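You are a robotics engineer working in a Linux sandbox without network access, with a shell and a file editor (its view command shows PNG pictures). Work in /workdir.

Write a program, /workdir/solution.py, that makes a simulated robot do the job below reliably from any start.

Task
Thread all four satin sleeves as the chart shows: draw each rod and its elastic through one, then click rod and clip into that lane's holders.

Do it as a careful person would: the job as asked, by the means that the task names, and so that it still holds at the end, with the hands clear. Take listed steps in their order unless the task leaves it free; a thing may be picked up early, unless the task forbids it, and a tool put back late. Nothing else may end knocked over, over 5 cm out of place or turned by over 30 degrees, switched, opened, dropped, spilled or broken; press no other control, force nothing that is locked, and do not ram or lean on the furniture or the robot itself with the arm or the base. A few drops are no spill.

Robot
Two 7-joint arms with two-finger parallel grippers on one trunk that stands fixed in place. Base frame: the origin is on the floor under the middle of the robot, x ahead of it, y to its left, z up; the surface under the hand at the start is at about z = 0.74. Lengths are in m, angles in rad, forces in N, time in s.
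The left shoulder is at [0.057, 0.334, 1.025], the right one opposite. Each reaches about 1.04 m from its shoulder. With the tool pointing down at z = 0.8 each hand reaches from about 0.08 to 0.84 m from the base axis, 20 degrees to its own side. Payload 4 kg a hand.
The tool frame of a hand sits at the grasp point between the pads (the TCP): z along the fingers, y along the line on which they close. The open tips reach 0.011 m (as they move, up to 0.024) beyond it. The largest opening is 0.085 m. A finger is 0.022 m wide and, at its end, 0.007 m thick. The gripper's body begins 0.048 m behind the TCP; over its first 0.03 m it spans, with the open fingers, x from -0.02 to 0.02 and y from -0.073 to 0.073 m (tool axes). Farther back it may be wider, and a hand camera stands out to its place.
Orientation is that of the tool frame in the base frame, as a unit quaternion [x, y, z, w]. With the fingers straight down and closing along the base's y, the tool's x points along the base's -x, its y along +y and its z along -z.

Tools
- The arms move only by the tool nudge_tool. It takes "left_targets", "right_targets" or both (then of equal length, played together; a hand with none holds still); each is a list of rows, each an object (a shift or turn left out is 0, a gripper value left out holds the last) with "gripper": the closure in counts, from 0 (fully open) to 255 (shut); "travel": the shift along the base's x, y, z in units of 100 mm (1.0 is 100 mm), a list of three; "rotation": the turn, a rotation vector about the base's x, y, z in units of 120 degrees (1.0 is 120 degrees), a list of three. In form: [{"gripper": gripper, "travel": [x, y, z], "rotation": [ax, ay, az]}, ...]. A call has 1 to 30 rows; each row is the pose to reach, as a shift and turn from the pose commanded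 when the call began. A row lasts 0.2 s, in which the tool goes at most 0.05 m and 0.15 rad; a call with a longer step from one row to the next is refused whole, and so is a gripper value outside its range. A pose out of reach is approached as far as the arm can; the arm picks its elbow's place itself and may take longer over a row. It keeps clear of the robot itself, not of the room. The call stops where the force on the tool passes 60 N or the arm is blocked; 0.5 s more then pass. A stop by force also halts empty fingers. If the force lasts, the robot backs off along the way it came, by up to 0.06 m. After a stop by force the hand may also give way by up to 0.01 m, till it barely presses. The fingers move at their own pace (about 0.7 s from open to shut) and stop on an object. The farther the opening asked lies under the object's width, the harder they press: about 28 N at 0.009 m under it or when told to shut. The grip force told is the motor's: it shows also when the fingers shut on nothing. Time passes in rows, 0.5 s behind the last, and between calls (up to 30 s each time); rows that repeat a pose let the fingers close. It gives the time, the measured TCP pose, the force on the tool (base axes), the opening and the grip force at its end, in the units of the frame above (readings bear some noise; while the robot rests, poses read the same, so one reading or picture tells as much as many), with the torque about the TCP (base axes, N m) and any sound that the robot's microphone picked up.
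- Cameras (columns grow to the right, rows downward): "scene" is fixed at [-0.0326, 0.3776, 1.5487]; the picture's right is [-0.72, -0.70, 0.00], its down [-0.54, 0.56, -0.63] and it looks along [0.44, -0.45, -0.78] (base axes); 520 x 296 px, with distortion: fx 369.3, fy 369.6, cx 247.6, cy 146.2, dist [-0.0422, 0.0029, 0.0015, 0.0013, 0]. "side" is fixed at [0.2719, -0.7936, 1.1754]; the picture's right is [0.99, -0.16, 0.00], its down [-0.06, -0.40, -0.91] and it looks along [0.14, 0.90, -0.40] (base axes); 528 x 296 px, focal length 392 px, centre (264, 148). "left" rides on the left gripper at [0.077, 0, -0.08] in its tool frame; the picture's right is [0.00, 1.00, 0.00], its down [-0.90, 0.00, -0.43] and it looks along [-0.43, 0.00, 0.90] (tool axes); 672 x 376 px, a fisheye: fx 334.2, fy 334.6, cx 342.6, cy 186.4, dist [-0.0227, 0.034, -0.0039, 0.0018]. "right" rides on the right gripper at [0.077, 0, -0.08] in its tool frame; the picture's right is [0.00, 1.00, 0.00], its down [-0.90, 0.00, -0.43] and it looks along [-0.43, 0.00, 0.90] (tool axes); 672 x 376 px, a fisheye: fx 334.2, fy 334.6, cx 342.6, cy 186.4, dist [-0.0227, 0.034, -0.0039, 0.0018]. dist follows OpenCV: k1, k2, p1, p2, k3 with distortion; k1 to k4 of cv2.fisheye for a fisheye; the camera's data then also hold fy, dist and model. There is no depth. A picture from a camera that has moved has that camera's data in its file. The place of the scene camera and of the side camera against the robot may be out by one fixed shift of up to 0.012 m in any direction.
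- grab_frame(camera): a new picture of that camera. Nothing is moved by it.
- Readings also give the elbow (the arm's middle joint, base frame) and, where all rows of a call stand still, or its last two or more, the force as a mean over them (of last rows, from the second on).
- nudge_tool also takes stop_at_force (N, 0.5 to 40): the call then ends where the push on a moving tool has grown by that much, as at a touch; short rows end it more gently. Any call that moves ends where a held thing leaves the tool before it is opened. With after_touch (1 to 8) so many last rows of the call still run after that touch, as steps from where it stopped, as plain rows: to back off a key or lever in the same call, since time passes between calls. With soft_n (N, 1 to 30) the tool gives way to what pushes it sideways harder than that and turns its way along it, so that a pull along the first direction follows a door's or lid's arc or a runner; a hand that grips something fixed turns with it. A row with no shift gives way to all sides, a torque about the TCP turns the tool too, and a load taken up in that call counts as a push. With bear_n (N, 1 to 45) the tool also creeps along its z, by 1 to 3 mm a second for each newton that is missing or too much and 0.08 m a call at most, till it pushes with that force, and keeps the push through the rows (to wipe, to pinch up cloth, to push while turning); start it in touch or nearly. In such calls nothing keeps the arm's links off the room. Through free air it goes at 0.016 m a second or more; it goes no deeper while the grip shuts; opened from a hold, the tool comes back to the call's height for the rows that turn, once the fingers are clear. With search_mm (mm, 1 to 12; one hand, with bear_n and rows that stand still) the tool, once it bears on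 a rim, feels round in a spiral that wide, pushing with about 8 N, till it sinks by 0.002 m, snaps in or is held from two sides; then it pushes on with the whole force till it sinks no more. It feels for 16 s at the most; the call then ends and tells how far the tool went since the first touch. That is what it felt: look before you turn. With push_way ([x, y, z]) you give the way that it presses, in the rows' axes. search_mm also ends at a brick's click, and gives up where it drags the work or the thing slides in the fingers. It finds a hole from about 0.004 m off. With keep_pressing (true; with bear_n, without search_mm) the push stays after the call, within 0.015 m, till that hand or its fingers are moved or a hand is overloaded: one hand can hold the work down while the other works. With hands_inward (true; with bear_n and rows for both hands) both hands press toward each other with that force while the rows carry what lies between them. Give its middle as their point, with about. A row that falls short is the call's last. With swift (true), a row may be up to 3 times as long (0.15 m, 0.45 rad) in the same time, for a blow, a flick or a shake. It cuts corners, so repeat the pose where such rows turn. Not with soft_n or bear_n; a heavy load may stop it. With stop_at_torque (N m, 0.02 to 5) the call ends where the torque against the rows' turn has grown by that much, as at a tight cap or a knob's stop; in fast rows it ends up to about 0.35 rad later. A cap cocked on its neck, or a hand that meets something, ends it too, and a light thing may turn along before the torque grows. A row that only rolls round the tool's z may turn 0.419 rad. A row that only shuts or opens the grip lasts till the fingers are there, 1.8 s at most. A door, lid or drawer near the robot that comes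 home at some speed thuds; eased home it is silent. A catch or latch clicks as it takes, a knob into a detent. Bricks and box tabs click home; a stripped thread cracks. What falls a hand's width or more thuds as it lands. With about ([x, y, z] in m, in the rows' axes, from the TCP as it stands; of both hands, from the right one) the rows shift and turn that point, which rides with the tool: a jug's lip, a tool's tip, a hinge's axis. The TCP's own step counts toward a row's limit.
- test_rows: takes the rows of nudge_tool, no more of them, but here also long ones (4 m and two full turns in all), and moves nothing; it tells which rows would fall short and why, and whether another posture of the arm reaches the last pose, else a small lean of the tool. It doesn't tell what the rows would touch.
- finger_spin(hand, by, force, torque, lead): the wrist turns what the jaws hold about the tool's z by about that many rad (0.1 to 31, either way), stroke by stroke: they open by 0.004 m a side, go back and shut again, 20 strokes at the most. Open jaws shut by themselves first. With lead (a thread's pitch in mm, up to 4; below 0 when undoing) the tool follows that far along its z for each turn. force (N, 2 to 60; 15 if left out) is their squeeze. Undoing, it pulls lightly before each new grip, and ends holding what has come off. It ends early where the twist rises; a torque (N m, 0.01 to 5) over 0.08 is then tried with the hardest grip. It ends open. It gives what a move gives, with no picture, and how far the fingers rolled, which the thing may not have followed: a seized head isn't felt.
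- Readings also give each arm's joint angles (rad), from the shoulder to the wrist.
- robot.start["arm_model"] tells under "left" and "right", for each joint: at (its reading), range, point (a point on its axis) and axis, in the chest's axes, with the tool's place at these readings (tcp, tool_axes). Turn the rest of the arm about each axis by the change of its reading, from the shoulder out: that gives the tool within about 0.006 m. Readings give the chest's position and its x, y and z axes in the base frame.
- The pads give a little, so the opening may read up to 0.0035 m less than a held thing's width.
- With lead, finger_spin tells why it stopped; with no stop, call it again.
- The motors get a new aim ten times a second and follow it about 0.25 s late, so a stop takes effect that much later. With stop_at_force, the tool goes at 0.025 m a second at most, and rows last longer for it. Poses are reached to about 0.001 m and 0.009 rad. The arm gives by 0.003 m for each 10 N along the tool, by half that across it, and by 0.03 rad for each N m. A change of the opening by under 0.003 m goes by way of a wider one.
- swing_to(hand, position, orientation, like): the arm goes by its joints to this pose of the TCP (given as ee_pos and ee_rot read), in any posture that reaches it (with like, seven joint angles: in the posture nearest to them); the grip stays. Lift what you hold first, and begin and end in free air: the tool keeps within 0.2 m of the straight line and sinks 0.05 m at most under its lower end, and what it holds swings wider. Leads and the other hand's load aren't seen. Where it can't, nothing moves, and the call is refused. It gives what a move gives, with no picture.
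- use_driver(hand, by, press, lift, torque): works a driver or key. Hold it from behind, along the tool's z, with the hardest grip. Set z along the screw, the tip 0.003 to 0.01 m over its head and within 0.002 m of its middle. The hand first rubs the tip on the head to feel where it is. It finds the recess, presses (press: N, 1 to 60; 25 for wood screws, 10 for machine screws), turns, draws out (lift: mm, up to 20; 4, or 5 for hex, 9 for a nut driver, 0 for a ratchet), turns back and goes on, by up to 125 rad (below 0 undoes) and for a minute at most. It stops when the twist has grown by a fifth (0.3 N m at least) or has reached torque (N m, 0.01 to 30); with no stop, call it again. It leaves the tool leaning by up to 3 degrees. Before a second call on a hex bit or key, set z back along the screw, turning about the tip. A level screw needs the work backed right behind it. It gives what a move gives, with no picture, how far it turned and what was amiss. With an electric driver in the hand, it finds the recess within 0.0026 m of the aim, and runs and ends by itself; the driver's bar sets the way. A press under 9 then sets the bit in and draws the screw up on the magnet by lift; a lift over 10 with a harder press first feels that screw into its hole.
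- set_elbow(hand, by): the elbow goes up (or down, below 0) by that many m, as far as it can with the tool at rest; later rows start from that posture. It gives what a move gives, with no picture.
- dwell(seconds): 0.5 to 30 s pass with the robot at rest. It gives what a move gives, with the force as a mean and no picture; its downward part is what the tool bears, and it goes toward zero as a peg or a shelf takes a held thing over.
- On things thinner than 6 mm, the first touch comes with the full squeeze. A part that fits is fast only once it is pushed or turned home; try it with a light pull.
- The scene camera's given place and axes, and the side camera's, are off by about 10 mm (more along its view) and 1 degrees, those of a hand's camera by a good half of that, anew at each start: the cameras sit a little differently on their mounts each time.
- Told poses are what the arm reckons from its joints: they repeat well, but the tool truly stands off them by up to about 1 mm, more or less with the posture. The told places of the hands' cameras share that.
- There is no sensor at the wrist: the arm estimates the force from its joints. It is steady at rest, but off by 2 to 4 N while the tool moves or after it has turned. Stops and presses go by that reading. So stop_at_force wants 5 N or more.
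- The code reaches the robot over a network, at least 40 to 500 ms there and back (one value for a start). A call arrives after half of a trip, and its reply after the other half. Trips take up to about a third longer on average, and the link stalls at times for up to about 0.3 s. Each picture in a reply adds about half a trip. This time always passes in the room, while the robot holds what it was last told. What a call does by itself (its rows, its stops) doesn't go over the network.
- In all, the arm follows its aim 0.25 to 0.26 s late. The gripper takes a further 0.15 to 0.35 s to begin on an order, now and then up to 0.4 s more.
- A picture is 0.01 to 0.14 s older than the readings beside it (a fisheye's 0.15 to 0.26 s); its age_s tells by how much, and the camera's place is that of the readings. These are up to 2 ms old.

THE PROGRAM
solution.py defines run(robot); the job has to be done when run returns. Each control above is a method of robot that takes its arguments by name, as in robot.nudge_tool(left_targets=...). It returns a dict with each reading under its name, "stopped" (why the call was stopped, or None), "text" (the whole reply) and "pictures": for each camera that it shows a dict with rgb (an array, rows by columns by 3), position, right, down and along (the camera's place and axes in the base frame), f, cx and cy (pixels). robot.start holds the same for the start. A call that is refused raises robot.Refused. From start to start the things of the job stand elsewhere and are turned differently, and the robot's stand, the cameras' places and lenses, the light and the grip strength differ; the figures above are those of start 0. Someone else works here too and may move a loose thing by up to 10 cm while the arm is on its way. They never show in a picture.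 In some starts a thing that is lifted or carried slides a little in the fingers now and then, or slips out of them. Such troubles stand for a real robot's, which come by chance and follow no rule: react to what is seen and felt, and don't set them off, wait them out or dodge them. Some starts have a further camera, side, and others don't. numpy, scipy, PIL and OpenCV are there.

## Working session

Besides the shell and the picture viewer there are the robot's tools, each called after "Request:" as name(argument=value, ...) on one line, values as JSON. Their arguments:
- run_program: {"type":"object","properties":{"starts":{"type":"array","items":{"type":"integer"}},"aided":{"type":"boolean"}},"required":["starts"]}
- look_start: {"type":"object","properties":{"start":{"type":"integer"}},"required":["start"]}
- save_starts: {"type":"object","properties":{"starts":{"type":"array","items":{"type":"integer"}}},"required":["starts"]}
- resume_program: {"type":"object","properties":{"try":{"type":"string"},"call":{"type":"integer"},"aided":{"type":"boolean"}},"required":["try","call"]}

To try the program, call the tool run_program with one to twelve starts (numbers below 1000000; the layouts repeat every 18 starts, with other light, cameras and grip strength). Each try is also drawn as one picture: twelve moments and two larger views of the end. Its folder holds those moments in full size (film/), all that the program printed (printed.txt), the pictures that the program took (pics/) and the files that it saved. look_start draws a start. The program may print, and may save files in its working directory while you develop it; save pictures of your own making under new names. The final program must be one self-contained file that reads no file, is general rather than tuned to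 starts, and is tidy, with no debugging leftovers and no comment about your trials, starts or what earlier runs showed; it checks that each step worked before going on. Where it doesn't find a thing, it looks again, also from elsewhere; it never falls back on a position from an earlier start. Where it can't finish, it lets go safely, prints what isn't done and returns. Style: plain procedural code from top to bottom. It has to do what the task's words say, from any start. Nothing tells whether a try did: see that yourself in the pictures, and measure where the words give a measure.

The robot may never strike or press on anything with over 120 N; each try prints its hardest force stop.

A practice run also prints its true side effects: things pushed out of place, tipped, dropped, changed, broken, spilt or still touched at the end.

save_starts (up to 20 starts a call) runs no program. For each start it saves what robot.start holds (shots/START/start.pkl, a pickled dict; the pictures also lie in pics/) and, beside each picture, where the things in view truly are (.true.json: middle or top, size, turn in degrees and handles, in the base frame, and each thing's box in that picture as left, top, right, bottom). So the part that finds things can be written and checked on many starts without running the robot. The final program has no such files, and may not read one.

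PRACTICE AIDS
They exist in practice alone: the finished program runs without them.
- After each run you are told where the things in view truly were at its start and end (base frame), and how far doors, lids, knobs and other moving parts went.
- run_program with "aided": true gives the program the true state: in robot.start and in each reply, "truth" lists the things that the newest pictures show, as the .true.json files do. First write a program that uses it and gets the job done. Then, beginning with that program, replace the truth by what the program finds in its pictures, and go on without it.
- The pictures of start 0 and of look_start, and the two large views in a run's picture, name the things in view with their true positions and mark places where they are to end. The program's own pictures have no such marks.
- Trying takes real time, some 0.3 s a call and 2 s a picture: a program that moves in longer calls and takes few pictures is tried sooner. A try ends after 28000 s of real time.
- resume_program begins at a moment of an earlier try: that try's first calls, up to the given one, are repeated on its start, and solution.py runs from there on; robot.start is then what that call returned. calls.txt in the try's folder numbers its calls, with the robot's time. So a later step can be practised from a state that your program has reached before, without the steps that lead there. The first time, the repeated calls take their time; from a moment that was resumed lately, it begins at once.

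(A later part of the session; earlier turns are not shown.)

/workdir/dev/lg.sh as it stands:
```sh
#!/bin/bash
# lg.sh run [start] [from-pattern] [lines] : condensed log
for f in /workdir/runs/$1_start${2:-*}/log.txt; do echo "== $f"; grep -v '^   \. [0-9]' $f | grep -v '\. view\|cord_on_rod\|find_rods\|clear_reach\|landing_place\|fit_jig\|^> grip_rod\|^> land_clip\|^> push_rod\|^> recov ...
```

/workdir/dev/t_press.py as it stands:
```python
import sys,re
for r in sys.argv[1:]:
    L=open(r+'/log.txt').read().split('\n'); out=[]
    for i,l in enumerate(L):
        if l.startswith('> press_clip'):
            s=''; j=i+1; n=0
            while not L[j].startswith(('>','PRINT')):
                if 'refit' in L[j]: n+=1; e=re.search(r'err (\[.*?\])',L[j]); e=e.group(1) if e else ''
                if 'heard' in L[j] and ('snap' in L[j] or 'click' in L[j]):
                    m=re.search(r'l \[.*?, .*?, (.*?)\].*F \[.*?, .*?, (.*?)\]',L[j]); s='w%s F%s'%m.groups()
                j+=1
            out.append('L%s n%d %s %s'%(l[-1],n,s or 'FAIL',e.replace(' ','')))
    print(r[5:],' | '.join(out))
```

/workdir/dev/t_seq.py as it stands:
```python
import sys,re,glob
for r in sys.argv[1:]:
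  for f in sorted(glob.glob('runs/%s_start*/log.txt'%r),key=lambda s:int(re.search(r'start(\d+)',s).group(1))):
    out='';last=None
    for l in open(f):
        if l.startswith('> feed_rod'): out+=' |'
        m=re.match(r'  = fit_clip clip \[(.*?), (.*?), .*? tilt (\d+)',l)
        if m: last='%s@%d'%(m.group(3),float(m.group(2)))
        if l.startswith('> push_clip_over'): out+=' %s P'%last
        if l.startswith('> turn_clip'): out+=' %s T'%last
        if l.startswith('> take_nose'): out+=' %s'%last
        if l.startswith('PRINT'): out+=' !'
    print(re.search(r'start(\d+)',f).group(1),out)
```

Request:
run_program(starts=[100,101,102,103,104,105,106,107,108,109], aided=true)

```text
start 100: the program ran to its end; ended at 1102 s after 623 calls; force stops 0; side effects: none; picture: runs/036_start100/film.png
truly, at the start (base frame, m): elastic cord middle [0.506, 0.086, 0.755]; stop clip middle [0.628, 0.09, 0.759], turned 116.0 degrees; jig rod middle [0.313, 0.052, 0.754], turned -177.0 degrees; elastic cord middle [0.382, 0.09, 0.755]; stop clip middle [0.405, 0.174, 0.771], turned -173.0 degrees; jig rod middle [0.378, -0.045, 0.766], turned -90.0 degrees; elastic cord middle [0.538, 0.109, 0.753]; stop clip middle [0.605, 0.175, 0.768], turned 12.0 degrees; jig rod middle [0.454, -0.045, 0.766], turned -90.0 degrees; elastic cord middle [0.421, 0.118, 0.755]; stop clip middle [0.338, 0.216, 0.748], turned -84.0 degrees; jig rod middle [0.56, -0.006, 0.754], turned -56.0 degrees; threading chart middle [0.647, -0.18, 0.886], turned -90.0 degrees; threading jig middle [0.43, -0.18, 0.773], turned -90.0 degrees
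truly, at the end (base frame, m): elastic cord middle [0.541, -0.181, 0.771]; stop clip middle [0.568, -0.089, 0.778], turned -91.0 degrees; jig rod middle [0.53, -0.355, 0.771], turned -90.0 degrees; elastic cord middle [0.389, -0.183, 0.772]; stop clip middle [0.416, -0.089, 0.778], turned -91.0 degrees; jig rod middle [0.378, -0.355, 0.771], turned -90.0 degrees; elastic cord middle [0.461, -0.18, 0.773]; stop clip middle [0.492, -0.089, 0.778], turned -90.0 degrees; jig rod middle [0.454, -0.355, 0.771], turned -90.0 degrees; elastic cord middle [0.308, -0.176, 0.774]; stop clip middle [0.34, -0.089, 0.778], turned -91.0 degrees; jig rod middle [0.302, -0.355, 0.771], turned -90.0 degrees; threading jig middle [0.43, -0.18, 0.773], turned -90.0 degrees; threading chart middle [0.647, -0.18, 0.886], turned -90.0 degrees

start 101: the program ran to its end; ended at 800 s after 446 calls; force stops 0; side effects: none; picture: runs/036_start101/film.png
truly, at the start (base frame, m): elastic cord middle [0.413, 0.184, 0.755]; stop clip middle [0.497, 0.264, 0.759], turned 141.0 degrees; jig rod middle [0.352, 0.005, 0.766], turned -90.0 degrees; elastic cord middle [0.406, 0.157, 0.754]; stop clip middle [0.366, 0.266, 0.759], turned -114.0 degrees; jig rod middle [0.428, 0.005, 0.766], turned -90.0 degrees; elastic cord middle [0.575, 0.171, 0.755]; stop clip middle [0.661, 0.211, 0.767], turned 97.0 degrees; jig rod middle [0.504, 0.005, 0.766], turned -90.0 degrees; elastic cord middle [0.547, 0.146, 0.755]; stop clip middle [0.575, 0.196, 0.771], turned -179.0 degrees; jig rod middle [0.58, 0.005, 0.766], turned -90.0 degrees; threading chart middle [0.697, -0.13, 0.886], turned -90.0 degrees; threading jig middle [0.48, -0.13, 0.773], turned -90.0 degrees
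truly, at the end (base frame, m): elastic cord middle [0.363, -0.132, 0.771]; stop clip middle [0.39, -0.039, 0.778], turned -90.0 degrees; jig rod middle [0.352, -0.305, 0.771], turned -90.0 degrees; elastic cord middle [0.441, -0.132, 0.772]; stop clip middle [0.466, -0.039, 0.778], turned -90.0 degrees; jig rod middle [0.428, -0.305, 0.771], turned -90.0 degrees; elastic cord middle [0.516, -0.127, 0.772]; stop clip middle [0.542, -0.039, 0.778], turned -90.0 degrees; jig rod middle [0.504, -0.305, 0.771], turned -90.0 degrees; elastic cord middle [0.585, -0.133, 0.771]; stop clip middle [0.618, -0.039, 0.778], turned -91.0 degrees; jig rod middle [0.58, -0.305, 0.771], turned -90.0 degrees; threading jig middle [0.48, -0.13, 0.773], turned -90.0 degrees; threading chart middle [0.697, -0.13, 0.886], turned -90.0 degrees
red lane: stopped in row 1 (left hand): the held thing left the tool; the commanded pose is now the measured one

start 102: the program ran to its end; ended at 825 s after 524 calls; force stops 0; side effects: none; picture: runs/036_start102/film.png
truly, at the start (base frame, m): elastic cord middle [0.51, 0.095, 0.758]; stop clip middle [0.532, 0.221, 0.762], turned -50.0 degrees; jig rod middle [0.464, 0.091, 0.755], turned 92.0 degrees; elastic cord middle [0.519, 0.124, 0.754]; stop clip middle [0.489, 0.209, 0.759], turned 4.0 degrees; jig rod middle [0.475, -0.04, 0.766], turned -90.0 degrees; elastic cord middle [0.493, 0.113, 0.756]; stop clip middle [0.391, 0.168, 0.771], turned -34.0 degrees; jig rod middle [0.551, -0.041, 0.766], turned -90.0 degrees; elastic cord middle [0.66, 0.077, 0.753]; stop clip middle [0.725, 0.086, 0.761], turned 102.0 degrees; jig rod middle [0.627, -0.042, 0.766], turned -90.0 degrees; threading jig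 middle [0.526, -0.176, 0.773], turned -90.0 degrees; threading chart middle [0.747, -0.18, 0.886], turned -90.0 degrees
truly, at the end (base frame, m): elastic cord middle [0.479, -0.177, 0.774]; stop clip middle [0.513, -0.086, 0.778], turned -91.0 degrees; jig rod middle [0.473, -0.351, 0.771], turned -90.0 degrees; elastic cord middle [0.405, -0.178, 0.772]; stop clip middle [0.437, -0.085, 0.778], turned -91.0 degrees; jig rod middle [0.397, -0.351, 0.771], turned -90.0 degrees; elastic cord middle [0.56, -0.179, 0.771]; stop clip middle [0.589, -0.086, 0.778], turned -91.0 degrees; jig rod middle [0.549, -0.351, 0.771], turned -90.0 degrees; elastic cord middle [0.64, -0.179, 0.772]; stop clip middle [0.665, -0.086, 0.778], turned -91.0 degrees; jig rod middle [0.625, -0.352, 0.771], turned -90.0 degrees; threading jig middle [0.526, -0.176, 0.773], turned -90.0 degrees; threading chart middle [0.747, -0.18, 0.886], turned -90.0 degrees

start 103: the program ran to its end; ended at 735 s after 443 calls; force stops 0; side effects: none; picture: runs/036_start103/film.png
truly, at the start (base frame, m): elastic cord middle [0.274, 0.224, 0.752]; stop clip middle [0.267, 0.304, 0.761], turned 25.0 degrees; jig rod middle [0.25, 0.046, 0.766], turned -90.0 degrees; elastic cord middle [0.339, 0.163, 0.755]; stop clip middle [0.332, 0.232, 0.771], turned -90.0 degrees; jig rod middle [0.326, 0.046, 0.766], turned -90.0 degrees; elastic cord middle [0.493, 0.179, 0.753]; stop clip middle [0.561, 0.21, 0.768], turned -5.0 degrees; jig rod middle [0.402, 0.047, 0.766], turned -90.0 degrees; elastic cord middle [0.461, 0.228, 0.753]; stop clip middle [0.394, 0.322, 0.759], turned -10.0 degrees; jig rod middle [0.478, 0.047, 0.766], turned -90.0 degrees; threading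 jig middle [0.378, -0.089, 0.773], turned -90.0 degrees; threading chart middle [0.597, -0.08, 0.886], turned -90.0 degrees
truly, at the end (base frame, m): elastic cord middle [0.261, -0.089, 0.771]; stop clip middle [0.289, 0.002, 0.778], turned -90.0 degrees; jig rod middle [0.251, -0.264, 0.771], turned -90.0 degrees; elastic cord middle [0.339, -0.091, 0.772]; stop clip middle [0.365, 0.002, 0.778], turned -90.0 degrees; jig rod middle [0.327, -0.264, 0.771], turned -90.0 degrees; elastic cord middle [0.412, -0.089, 0.772]; stop clip middle [0.441, 0.002, 0.778], turned -91.0 degrees; jig rod middle [0.403, -0.263, 0.771], turned -90.0 degrees; elastic cord middle [0.487, -0.086, 0.772]; stop clip middle [0.517, 0.002, 0.778], turned -91.0 degrees; jig rod middle [0.479, -0.263, 0.771], turned -90.0 degrees; threading jig middle [0.378, -0.089, 0.773], turned -90.0 degrees; threading chart middle [0.597, -0.08, 0.886], turned -90.0 degrees

start 104: the program ran to its end; ended at 885 s after 561 calls; force stops 0; side effects: none; picture: runs/036_start104/film.png
truly, at the start (base frame, m): elastic cord middle [0.449, 0.319, 0.742]; stop clip middle [0.499, 0.269, 0.759], turned 162.0 degrees; jig rod middle [0.435, 0.471, 0.742], turned 101.0 degrees; elastic cord middle [0.586, 0.257, 0.754]; stop clip middle [0.594, 0.252, 0.765], turned -92.0 degrees; jig rod middle [0.554, 0.413, 0.742], turned 101.0 degrees; elastic cord middle [0.43, 0.135, 0.755]; stop clip middle [0.368, 0.215, 0.771], turned -102.0 degrees; jig rod middle [0.454, 0.005, 0.766], turned -90.0 degrees; elastic cord middle [0.543, 0.122, 0.755]; stop clip middle [0.536, 0.191, 0.771], turned -90.0 degrees; jig rod middle [0.53, 0.005, 0.766], turned -90.0 degrees;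 threading jig middle [0.43, -0.13, 0.773], turned -90.0 degrees; threading chart middle [0.652, -0.181, 0.886], turned -90.0 degrees
truly, at the end (base frame, m): elastic cord middle [0.389, -0.132, 0.771]; stop clip middle [0.416, -0.039, 0.778], turned -91.0 degrees; jig rod middle [0.378, -0.305, 0.771], turned -90.0 degrees; elastic cord middle [0.315, -0.125, 0.774]; stop clip middle [0.34, -0.039, 0.778], turned -90.0 degrees; jig rod middle [0.302, -0.305, 0.771], turned -90.0 degrees; elastic cord middle [0.466, -0.133, 0.772]; stop clip middle [0.492, -0.039, 0.778], turned -89.0 degrees; jig rod middle [0.454, -0.305, 0.771], turned -90.0 degrees; elastic cord middle [0.542, -0.132, 0.772]; stop clip middle [0.568, -0.039, 0.778], turned -90.0 degrees; jig rod middle [0.53, -0.305, 0.771], turned -90.0 degrees; threading jig middle [0.43, -0.13, 0.773], turned -90.0 degrees; threading chart middle [0.652, -0.181, 0.886], turned -90.0 degrees
red lane: the rod's nose isn't to be seen

start 105: the program ran to its end; ended at 322 s after 225 calls; force stops 0; side effects: cord clip is still touched; picture: runs/036_start105/film.png
truly, at the start (base frame, m): elastic cord middle [0.312, 0.089, 0.755]; stop clip middle [0.305, 0.158, 0.771], turned -90.0 degrees; jig rod middle [0.299, -0.028, 0.766], turned -90.0 degrees; elastic cord middle [0.465, 0.074, 0.762]; stop clip middle [0.488, 0.124, 0.773], turned 113.0 degrees; jig rod middle [0.408, 0.071, 0.755], turned 112.0 degrees; elastic cord middle [0.426, 0.147, 0.753]; stop clip middle [0.411, 0.219, 0.759], turned 165.0 degrees; jig rod middle [0.451, -0.028, 0.766], turned -90.0 degrees; elastic cord middle [0.489, 0.128, 0.756]; stop clip middle [0.491, 0.24, 0.759], turned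 -98.0 degrees; jig rod middle [0.527, -0.028, 0.766], turned -90.0 degrees; threading jig middle [0.426, -0.163, 0.773], turned -90.0 degrees; threading chart middle [0.647, -0.18, 0.886], turned -90.0 degrees
truly, at the end (base frame, m): elastic cord middle [0.312, 0.089, 0.755]; stop clip middle [0.305, 0.158, 0.771], turned -90.0 degrees; jig rod middle [0.299, -0.028, 0.766], turned -90.0 degrees; elastic cord middle [0.42, 0.041, 0.821]; stop clip middle [0.379, 0.1, 0.923], turned -83.0 degrees; jig rod middle [0.436, 0.076, 0.758], turned 129.0 degrees; elastic cord middle [0.443, 0.15, 0.752]; stop clip middle [0.411, 0.219, 0.759], turned 166.0 degrees; jig rod middle [0.466, -0.012, 0.76], turned -103.0 degrees; elastic cord middle [0.526, -0.143, 0.773]; stop clip middle [0.516, 0.0, 0.771], turned -82.0 degrees; jig rod middle [0.526, -0.338, 0.771], turned -90.0 degrees; threading jig middle [0.426, -0.163, 0.773], turned -90.0 degrees; threading chart middle [0.647, -0.18, 0.886], turned -90.0 degrees
white lane: the clip has come out of its tray again
white lane: the clip isn't to be seen
white lane: stopped in row 7 (left hand): the force on the tool changed by as much as was asked; the commanded pose now lies on the row's line, as far along as the tool got
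white lane: stopped in row 8 (left hand): the force on the tool changed by as much as was asked; the commanded pose now lies on the row's line, as far along as the tool got
white lane: stopped in row 8 (left hand): the force on the tool changed by as much as was asked; the commanded pose now lies on the row's line, as far along as the tool got
white lane: stopped in row 9 (left hand): the force on the tool changed by as much as was asked; the commanded pose now lies on the row's line, as far along as the tool got
white lane: stopped in row 9 (left hand): the force on the tool changed by as much as was asked; the commanded pose now lies on the row's line, as far along as the tool got
white lane: stopped in row 9 (left hand): the force on the tool changed by as much as was asked; the commanded pose now lies on the row's line, as far along as the tool got
white lane: stopped in row 9 (left hand): the force on the tool changed by as much as was asked; the commanded pose now lies on the row's line, as far along as the tool got
white lane: stopped in row 9 (left hand): the force on the tool changed by as much as was asked; the commanded pose now lies on the row's line, as far along as the tool got
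white lane: stopped in row 9 (left hand): the force on the tool changed by as much as was asked; the commanded pose now lies on the row's line, as far along as the tool got
white lane: stopped in row 8 (left hand): the force on the tool changed by as much as was asked; the commanded pose now lies on the row's line, as far along as the tool got
not done: the white lane
not done: the blue lane
not done: the yellow lane
not done: the red lane

start 106: the program ran to its end; ended at 815 s after 438 calls; force stops 0; side effects: none; picture: runs/036_start106/film.png
truly, at the start (base frame, m): elastic cord middle [0.288, 0.104, 0.755]; stop clip middle [0.271, 0.217, 0.764], turned -130.0 degrees; jig rod middle [0.293, -0.036, 0.766], turned -90.0 degrees; elastic cord middle [0.434, 0.131, 0.754]; stop clip middle [0.531, 0.21, 0.759], turned 163.0 degrees; jig rod middle [0.369, -0.035, 0.766], turned -90.0 degrees; elastic cord middle [0.534, 0.117, 0.754]; stop clip middle [0.609, 0.162, 0.762], turned 68.0 degrees; jig rod middle [0.445, -0.035, 0.766], turned -90.0 degrees; elastic cord middle [0.435, 0.125, 0.757]; stop clip middle [0.366, 0.224, 0.759], turned -124.0 degrees; jig rod middle [0.521, -0.034, 0.766], turned -90.0 degrees; threading chart middle [0.647, -0.18, 0.886], turned -90.0 degrees; threading jig middle [0.421, -0.17, 0.773], turned -90.0 degrees
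truly, at the end (base frame, m): elastic cord middle [0.305, -0.169, 0.773]; stop clip middle [0.331, -0.08, 0.778], turned -91.0 degrees; jig rod middle [0.295, -0.346, 0.771], turned -90.0 degrees; elastic cord middle [0.381, -0.172, 0.771]; stop clip middle [0.407, -0.08, 0.778], turned -90.0 degrees; jig rod middle [0.371, -0.346, 0.771], turned -90.0 degrees; elastic cord middle [0.457, -0.173, 0.77]; stop clip middle [0.483, -0.079, 0.778], turned -91.0 degrees; jig rod middle [0.447, -0.345, 0.771], turned -90.0 degrees; elastic cord middle [0.532, -0.172, 0.771]; stop clip middle [0.559, -0.079, 0.778], turned -90.0 degrees; jig rod middle [0.523, -0.345, 0.771], turned -90.0 degrees; threading jig middle [0.421, -0.17, 0.773], turned -90.0 degrees; threading chart middle [0.647, -0.18, 0.886], turned -90.0 degrees

start 107: the program ran to its end; ended at 881 s after 488 calls; force stops 0; side effects: none; picture: runs/036_start107/film.png
truly, at the start (base frame, m): elastic cord middle [0.267, 0.265, 0.752]; stop clip middle [0.268, 0.34, 0.761], turned 58.0 degrees; jig rod middle [0.246, 0.075, 0.766], turned -90.0 degrees; elastic cord middle [0.341, 0.194, 0.755]; stop clip middle [0.349, 0.288, 0.771], turned -86.0 degrees; jig rod middle [0.322, 0.076, 0.766], turned -90.0 degrees; elastic cord middle [0.474, 0.172, 0.754]; stop clip middle [0.576, 0.208, 0.759], turned -113.0 degrees; jig rod middle [0.398, 0.076, 0.766], turned -90.0 degrees; elastic cord middle [0.441, 0.227, 0.755]; stop clip middle [0.467, 0.333, 0.763], turned -141.0 degrees; jig rod middle [0.474, 0.076, 0.766], turned -90.0 degrees; threading jig middle [0.374, -0.059, 0.773], turned -90.0 degrees; threading chart middle [0.597, -0.08, 0.886], turned -90.0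 degrees
truly, at the end (base frame, m): elastic cord middle [0.255, -0.06, 0.771]; stop clip middle [0.284, 0.031, 0.778], turned -91.0 degrees; jig rod middle [0.247, -0.235, 0.771], turned -89.0 degrees; elastic cord middle [0.333, -0.063, 0.772]; stop clip middle [0.36, 0.031, 0.778], turned -90.0 degrees; jig rod middle [0.323, -0.234, 0.771], turned -90.0 degrees; elastic cord middle [0.406, -0.065, 0.771]; stop clip middle [0.436, 0.032, 0.778], turned -91.0 degrees; jig rod middle [0.399, -0.234, 0.771], turned -90.0 degrees; elastic cord middle [0.485, -0.061, 0.771]; stop clip middle [0.512, 0.032, 0.778], turned -89.0 degrees; jig rod middle [0.475, -0.234, 0.771], turned -90.0 degrees; threading jig middle [0.374, -0.059, 0.773], turned -90.0 degrees; threading chart middle [0.597, -0.08, 0.886], turned -90.0 degrees
white lane: the clip has slipped from the fingers

start 108: the program ran to its end; ended at 668 s after 388 calls; force stops 0; side effects: none; picture: runs/036_start108/film.png
truly, at the start (base frame, m): elastic cord middle [0.305, 0.106, 0.755]; stop clip middle [0.298, 0.175, 0.771], turned -90.0 degrees; jig rod middle [0.292, -0.01, 0.766], turned -90.0 degrees; elastic cord middle [0.361, 0.161, 0.753]; stop clip middle [0.412, 0.258, 0.759], turned -169.0 degrees; jig rod middle [0.368, -0.01, 0.766], turned -90.0 degrees; elastic cord middle [0.361, 0.142, 0.757]; stop clip middle [0.295, 0.238, 0.765], turned -129.0 degrees; jig rod middle [0.444, -0.009, 0.767], turned -90.0 degrees; elastic cord middle [0.581, 0.102, 0.754]; stop clip middle [0.605, 0.121, 0.766], turned -1.0 degrees; jig rod middle [0.52, -0.01, 0.766], turned -90.0 degrees; threading jig middle [0.419, -0.145, 0.773], turned -90.0 degrees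; threading chart middle [0.647, -0.13, 0.886], turned -90.0 degrees
truly, at the end (base frame, m): elastic cord middle [0.304, -0.148, 0.772]; stop clip middle [0.33, -0.055, 0.778], turned -91.0 degrees; jig rod middle [0.292, -0.32, 0.771], turned -90.0 degrees; elastic cord middle [0.378, -0.148, 0.771]; stop clip middle [0.406, -0.055, 0.778], turned -90.0 degrees; jig rod middle [0.368, -0.32, 0.771], turned -90.0 degrees; elastic cord middle [0.454, -0.147, 0.771]; stop clip middle [0.482, -0.055, 0.778], turned -91.0 degrees; jig rod middle [0.444, -0.32, 0.771], turned -90.0 degrees; elastic cord middle [0.525, -0.148, 0.773]; stop clip middle [0.558, -0.055, 0.778], turned -89.0 degrees; jig rod middle [0.52, -0.32, 0.771], turned -90.0 degrees; threading jig middle [0.419, -0.145, 0.773], turned -90.0 degrees; threading chart middle [0.647, -0.13, 0.886], turned -90.0 degrees

start 109: the program ran to its end; ended at 911 s after 476 calls; force stops 0; side effects: none; picture: runs/036_start109/film.png
truly, at the start (base frame, m): elastic cord middle [0.406, 0.179, 0.755]; stop clip middle [0.399, 0.248, 0.771], turned -90.0 degrees; jig rod middle [0.392, 0.063, 0.766], turned -90.0 degrees; elastic cord middle [0.474, 0.198, 0.755]; stop clip middle [0.467, 0.311, 0.765], turned -117.0 degrees; jig rod middle [0.468, 0.062, 0.766], turned -90.0 degrees; elastic cord middle [0.611, 0.172, 0.755]; stop clip middle [0.724, 0.178, 0.759], turned 166.0 degrees; jig rod middle [0.544, 0.062, 0.766], turned -90.0 degrees; elastic cord middle [0.596, 0.205, 0.755]; stop clip middle [0.613, 0.318, 0.763], turned -130.0 degrees; jig rod middle [0.62, 0.061, 0.766], turned -90.0 degrees; threading jig middle [0.518, -0.073, 0.773], turned -90.0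 degrees; threading chart middle [0.747, -0.08, 0.886], turned -90.0 degrees
truly, at the end (base frame, m): elastic cord middle [0.403, -0.075, 0.772]; stop clip middle [0.43, 0.018, 0.778], turned -91.0 degrees; jig rod middle [0.39, -0.247, 0.771], turned -90.0 degrees; elastic cord middle [0.478, -0.076, 0.772]; stop clip middle [0.506, 0.017, 0.778], turned -91.0 degrees; jig rod middle [0.466, -0.248, 0.771], turned -90.0 degrees; elastic cord middle [0.555, -0.076, 0.772]; stop clip middle [0.582, 0.017, 0.778], turned -91.0 degrees; jig rod middle [0.542, -0.248, 0.771], turned -90.0 degrees; elastic cord middle [0.629, -0.077, 0.771]; stop clip middle [0.657, 0.017, 0.778], turned -91.0 degrees; jig rod middle [0.618, -0.249, 0.771], turned -90.0 degrees; threading jig middle [0.518, -0.073, 0.773], turned -90.0 degrees; threading chart middle [0.747, -0.08, 0.886], turned -90.0 degrees
white lane: the clip has slipped from the fingers
yellow lane: stopped in row 6 (left hand): the held thing left the tool; the commanded pose is now the measured one
```

```bash
cd /workdir; sed -n '/^> press_clip/,/^PRINT/p' runs/036_start105/log.txt | head -24 | grep -v "view\|fit_jig" | cut -c1-150; W=150 dev/lg.sh 036 105 "come out" 14; python dev/t_seq.py 036; python dev/t_press.py runs/036_start* | cut -c1-180
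```

```text
> press_clip 3
   . 143.7 l [136.3, 94.6, 66.6] [92.0, 3.0, -9.0] F [-0.3, -0.2, 2.2] w 0.0122 e 0.28  
  = refit_clip clip [139.3, 64.0, 18.3] yaw -89 tilt 13 sc 0.50 0.60 err [-0.0, -2.1, 2.4] true -87.0 3
   . 145.3 l [139.4, 104.3, 59.1] [93.0, -9.0, -5.0] F [0.2, -1.2, 0.8] w 0.0122 e 0.34  
   . 147.1 l [139.1, 104.0, 52.6] [93.0, -9.0, -5.0] F [-2.2, 1.2, 4.8] w 0.0122 e 0.34  
   . 148.3 l [139.8, 103.6, 52.2] [93.0, -9.0, -5.0] F [-1.2, 2.6, 6.3] w 0.0122 e 0.34  
   . 149.5 l [139.5, 104.6, 51.1] [93.0, -9.0, -5.0] F [-1.9, 1.7, 7.9] w 0.0122 e 0.34  
   . 150.7 l [139.6, 104.8, 50.5] [93.0, -9.0, -5.0] F [-5.3, 4.4, 10.8] w 0.0122 e 0.34  
   . 152.0 l [139.5, 104.8, 62.4] [93.0, -9.0, -5.0] F [-2.6, -0.3, -2.1] w 0.0122 e 0.34  
  = refit_clip clip [137.9, 61.6, 23.3] yaw -87 tilt 14 sc 0.46 0.77 err [0.0, 0.0, -1.3] true -87.0 14
   . 153.7 l [138.3, 99.7, 63.5] [89.0, 3.0, -10.0] F [-1.4, -0.3, -0.1] w 0.0122 e 0.28  
   . 155.5 l [138.3, 99.1, 54.9] [89.0, 3.0, -10.0] F [-0.3, -0.1, 1.2] w 0.0122 e 0.28  
   . 156.7 l [137.6, 100.2, 53.9] [89.0, 3.0, -10.0] F [-1.2, 1.1, 2.5] w 0.0122 e 0.28  
   . 157.9 l [137.5, 100.6, 52.5] [89.0, 3.0, -10.0] F [-1.6, 2.2, 4.3] w 0.0119 e 0.28  
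   . 159.2 l [137.6, 100.7, 51.6] [89.0, 3.0, -10.0] F [-3.1, 4.6, 6.0] w 0.0119 e 0.28  
   . 160.4 l [137.5, 100.4, 51.5] [89.0, 3.0, -10.0] F [-3.4, 3.6, 8.5] w 0.0119 e 0.28  ['heard: snap']
   . 162.5 l [138.0, 100.5, 52.0] [89.0, 3.0, -10.0] F [2.9, -0.1, 0.4] w 0.0245 e 0.28  ['heard: pop']
   . 163.8 l [138.1, 99.1, 109.8] [89.0, 3.0, -10.0] F [1.3, -1.9, -1.9] w 0.0245 e 0.29  
PRINT white lane: the clip has come out of its tray again
== /workdir/runs/036_start105/log.txt
PRINT white lane: the clip has come out of its tray again
> take_clip 3
  = fit_clip clip [94.7, 60.9, 52.6] yaw -147 tilt 126 sc 0.24 0.21 err [-12.0, 15.5, -78.5] true -113.0 27
  = fit_clip clip [108.8, 2.3, 54.7] yaw 57 tilt 130 sc 0.18 0.15 err [-8.2, -57.2, -77.9] true -113.0 27
  = fit_clip clip [96.0, 11.9, 49.0] yaw 105 tilt 159 sc 0.29 -0.10 err [30.4, -166.7, 3.0] true -80.0 0
  = fit_clip clip [65.7, 92.0, 29.7] yaw 18 tilt 105 sc 0.10 -0.04 err [-35.3, -59.7, 1.2] true -80.0 0
  = fit_clip clip [101.9, 2.3, 46.1] yaw 73 tilt 164 sc 0.24 -0.05 err [25.8, -179.3, 1.6] true -80.0 0
PRINT white lane: the clip isn't to be seen
> take_clip 3
  = fit_clip clip [95.2, 61.7, 51.6] yaw -149 tilt 126 sc 0.25 0.20 err [-10.7, 14.5, -78.9] true -108.0 21
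  = fit_clip clip [107.5, 2.7, 52.5] yaw 58 tilt 131 sc 0.18 0.13 err [-8.3, -58.3, -79.2] true -108.0 21
  = fit_clip clip [96.6, 11.9, 47.7] yaw 103 tilt 160 sc 0.28 -0.10 err [29.2, -167.0, 1.6] true -80.0 0
  = fit_clip clip [70.2, 99.0, 49.3] yaw 131 tilt 117 sc 0.14 -0.03 err [-9.8, -71.4, 0.2] true -80.0 0
  = fit_clip clip [75.2, 137.7, -3.0] yaw -80 tilt 1 sc 0.49 0.51 err [-1.1, 0.5, -2.5] true -80.0 0
100  | 90@217 P 7@219 | 136@245 T 7@258 | 0@264 | 135@147 T 5@255
101  | 29@211 | 0@266 | 98@236 P 1@241 | ! | 1@212
102  | 89@277 P 1@277 | 1@269 | 98@254 P 7@256 | 0@235
103  | 108@292 T 0@234 | 99@246 P 1@251 | 1@258 | 89@288 P 0@306
104  | 4@239 | 99@210 P 91@199 P 1@198 | 90@244 P 1@243 | 109@300 T 109@203 T 1@229 ! 0@238
105  | 6@306 ! ! ! ! ! ! ! ! ! ! ! ! ! ! ! !
106  | 4@194 | 101@217 P 20@195 | 90@232 P 4@222 | 135@242 T 5@256
107  | 107@280 T ! 3@254 | 99@253 P 0@256 | 89@224 P 1@222 | 98@238 P 0@233
108  | 98@235 P 1@227 | 100@241 P 1@239 | 1@211 | 1@255
109  | 109@249 T ! 5@255 | 99@255 P 0@284 T 1@244 | ! 1@214 | 99@244 P 0@236
036_start100 L3 n1 w53.9 F3.2 [0.8,0.2,-0.1] | L2 n1 w53.9 F3.3 [0.3,-0.1,-1.1] | L1 n1 w54.2 F2.1 [0.5,-0.1,-0.7] | L0 n1 w54.3 F1.6 [0.3,-0.6,-0.3]
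036_start101 L3 n1 w55.5 F4.0 [0.4,0.8,-0.2] | L2 n1 w55.2 F5.1 [1.1,-0.4,1.2] | L1 n1 w55.2 F1.6 [0.7,0.7,-0.1] | L0 n1 w55.8 F3.3 [0.5,0.7,-0.7]
036_start102 L3 n1 w55.9 F3.3 [-1.0,0.9,0.6] | L2 n1 w56.4 F3.8 [-0.8,1.0,0.6] | L1 n1 w55.4 F4.5 [-0.8,1.4,1.0] | L0 n1 w54.8 F5.6 [-1.2,0.9,2.0]
036_start103 L3 n1 w54.7 F2.9 [-1.0,1.3,-1.0] | L2 n1 w55.0 F2.2 [-1.0,1.1,-0.1] | L1 n1 w55.2 F4.9 [-1.1,1.2,-0.8] | L0 n1 w54.9 F4.8 [-1.4,0.9,-0.1]
036_start104 L3 n1 w55.4 F3.3 [0.2,1.5,-0.7] | L2 n1 w56.3 F2.7 [-0.2,0.1,0.5] | L1 n1 w55.1 F6.2 [0.0,0.8,0.0] | L0 n1 w53.8 F3.1 [-0.6,0.5,0.2]
036_start105 L3 n2 w51.5 F8.5 [0.0,0.0,-1.3]
036_start106 L3 n1 w54.0 F2.5 [1.2,1.5,-1.9] | L2 n1 w54.2 F4.8 [-0.7,1.3,-3.9] | L1 n1 w53.6 F5.5 [-0.6,0.7,-2.4] | L0 n1 w55.1 F1.3 [0.3,0.7,-2.2]
036_start107 L3 n1 w54.5 F2.4 [-0.0,1.9,-2.7] | L2 n1 w51.4 F3.3 [-0.8,0.6,-0.9] | L1 n1 w53.7 F2.1 [0.2,0.7,-0.3] | L0 n1 w54.9 F5.8 [-0.9,0.8,-1.7]
036_start108 L3 n1 w54.9 F-0.8 [-0.1,1.1,-3.0] | L2 n1 w55.7 F5.4 [-1.1,-1.2,2.3] | L1 n1 w55.4 F3.8 [-0.9,0.5,-0.7] | L0 n1 w54.7 F3.3 [-1.0,-0.1,-0.7]
036_start109 L3 n1 w56.3 F3.5 [-1.2,-0.4,0.3] | L2 n1 w56.2 F3.8 [-1.9,-1.5,1.2] | L1 n1 w55.2 F3.1 [-1.8,-0.9,0.6] | L0 n1 w55.5 F5.7 [-1.3,-1.1,0.9]
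```

```bash
cd /workdir; grep -n "view\|refit_clip\|> " runs/036_start105/log.txt | sed -n '17,42p' | cut -c1-130; for s in 107 109; do sed -n '/^> turn_clip/,/^PRINT/p' runs/036_start$s/log.txt | head -40 | grep "held\|PRINT\|w 0.0[34]" | cut -c1-170 | tail -8; done
```

```text
48:   . view 14 left
53:> land_clip 0.0 0.32
58:> push_rod_in 3
65:> push_rod_on 3 0.017
74:> take_clip 3
76:   . view 15 left
78:   . view 16 left
83:   . view 17 left
84:  = refit_clip clip [52.8, 306.9, 4.8] yaw 114 tilt 7 sc 0.15 0.74 err [0.2, -1.3, 3.0] true 114.0 6
88:   . view 18 left
89:  = refit_clip clip [53.0, 305.7, 45.7] yaw 112 tilt 6 sc 0.47 0.54 err [-0.4, -4.6, -3.0] true 114.0 6
90:> take_nose 3
92:   . view 19 right
94:   . view 20 right
97:> grip_rod 0.138
100:   . view 21 right
103:> draw_through 3
110:> press_clip 3
112:   . view 22 left
113:  = refit_clip clip [139.3, 64.0, 18.3] yaw -89 tilt 13 sc 0.50 0.60 err [-0.0, -2.1, 2.4] true -87.0 3
121:   . view 23 left
122:  = refit_clip clip [137.9, 61.6, 23.3] yaw -87 tilt 14 sc 0.46 0.77 err [0.0, 0.0, -1.3] true -87.0 14
133:> recover
136:> take_clip 3
138:   . view 24 left
140:   . view 25 left
   . 135.8 l [53.3, 276.8, 63.2] [266.0, 12.0, -2.0] F [0.0, 1.2, 0.1] w 0.0411 e 0.17  
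   . 139.1 l [62.5, 268.8, 66.4] [265.0, 25.0, -4.0] F [-1.6, 1.2, -0.1] w 0.0408 e 0.17  
   . 140.5 l [71.9, 259.5, 71.2] [264.0, 37.0, -5.0] F [0.5, -0.3, -0.3] w 0.0408 e 0.12  
   . 141.8 l [82.0, 251.8, 73.8] [263.0, 50.0, -7.0] F [1.4, 0.6, 0.0] w 0.0408 e 0.07  
   . 143.2 l [91.7, 243.3, 77.4] [262.0, 62.0, -9.0] F [-1.0, 0.1, -0.4] w 0.0408 e 0.03  
   . 144.4 l [92.6, 243.3, 77.2] [262.0, 63.0, -9.0] F [-1.0, 0.4, -1.3] w 0.0408 e 0.03  
   . 146.8 l [92.4, 243.6, 38.3] [262.0, 63.0, -9.0] F [1.1, 0.7, 2.6] w 0.0408 e 0.02  
PRINT white lane: the clip has slipped from the fingers
   . 148.5 l [76.2, 244.2, 74.1] [257.0, 50.0, -5.0] F [-2.0, -1.9, -0.4] w 0.0409 e 0.09  
   . 150.0 l [92.0, 242.8, 77.5] [264.0, 63.0, -6.0] F [-1.6, -2.1, 1.0] w 0.0409 e 0.08  
   . 151.2 l [92.8, 242.9, 78.1] [265.0, 64.0, -6.0] F [0.3, -0.8, 1.1] w 0.0409 e 0.08  
   . 153.7 l [93.0, 242.7, 39.7] [265.0, 64.0, -6.0] F [-0.8, -2.1, 1.0] w 0.0409 e 0.08  
   . 175.2 l [83.0, 260.4, 122.7] [80.0, 4.0, -10.0] F [-0.8, 0.2, -1.7] w 0.0308 e 0.37  
   . 176.4 l [82.9, 260.1, 91.7] [80.0, 4.0, -10.0] F [-0.2, 0.7, -1.4] w 0.0308 e 0.37  
   . 179.7 l [90.2, 262.6, 52.9] [80.0, 4.0, -10.0] F [-1.1, 0.9, 0.4] w 0.0308 e 0.36  
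PRINT white lane: the clip has slipped from the fingers
```

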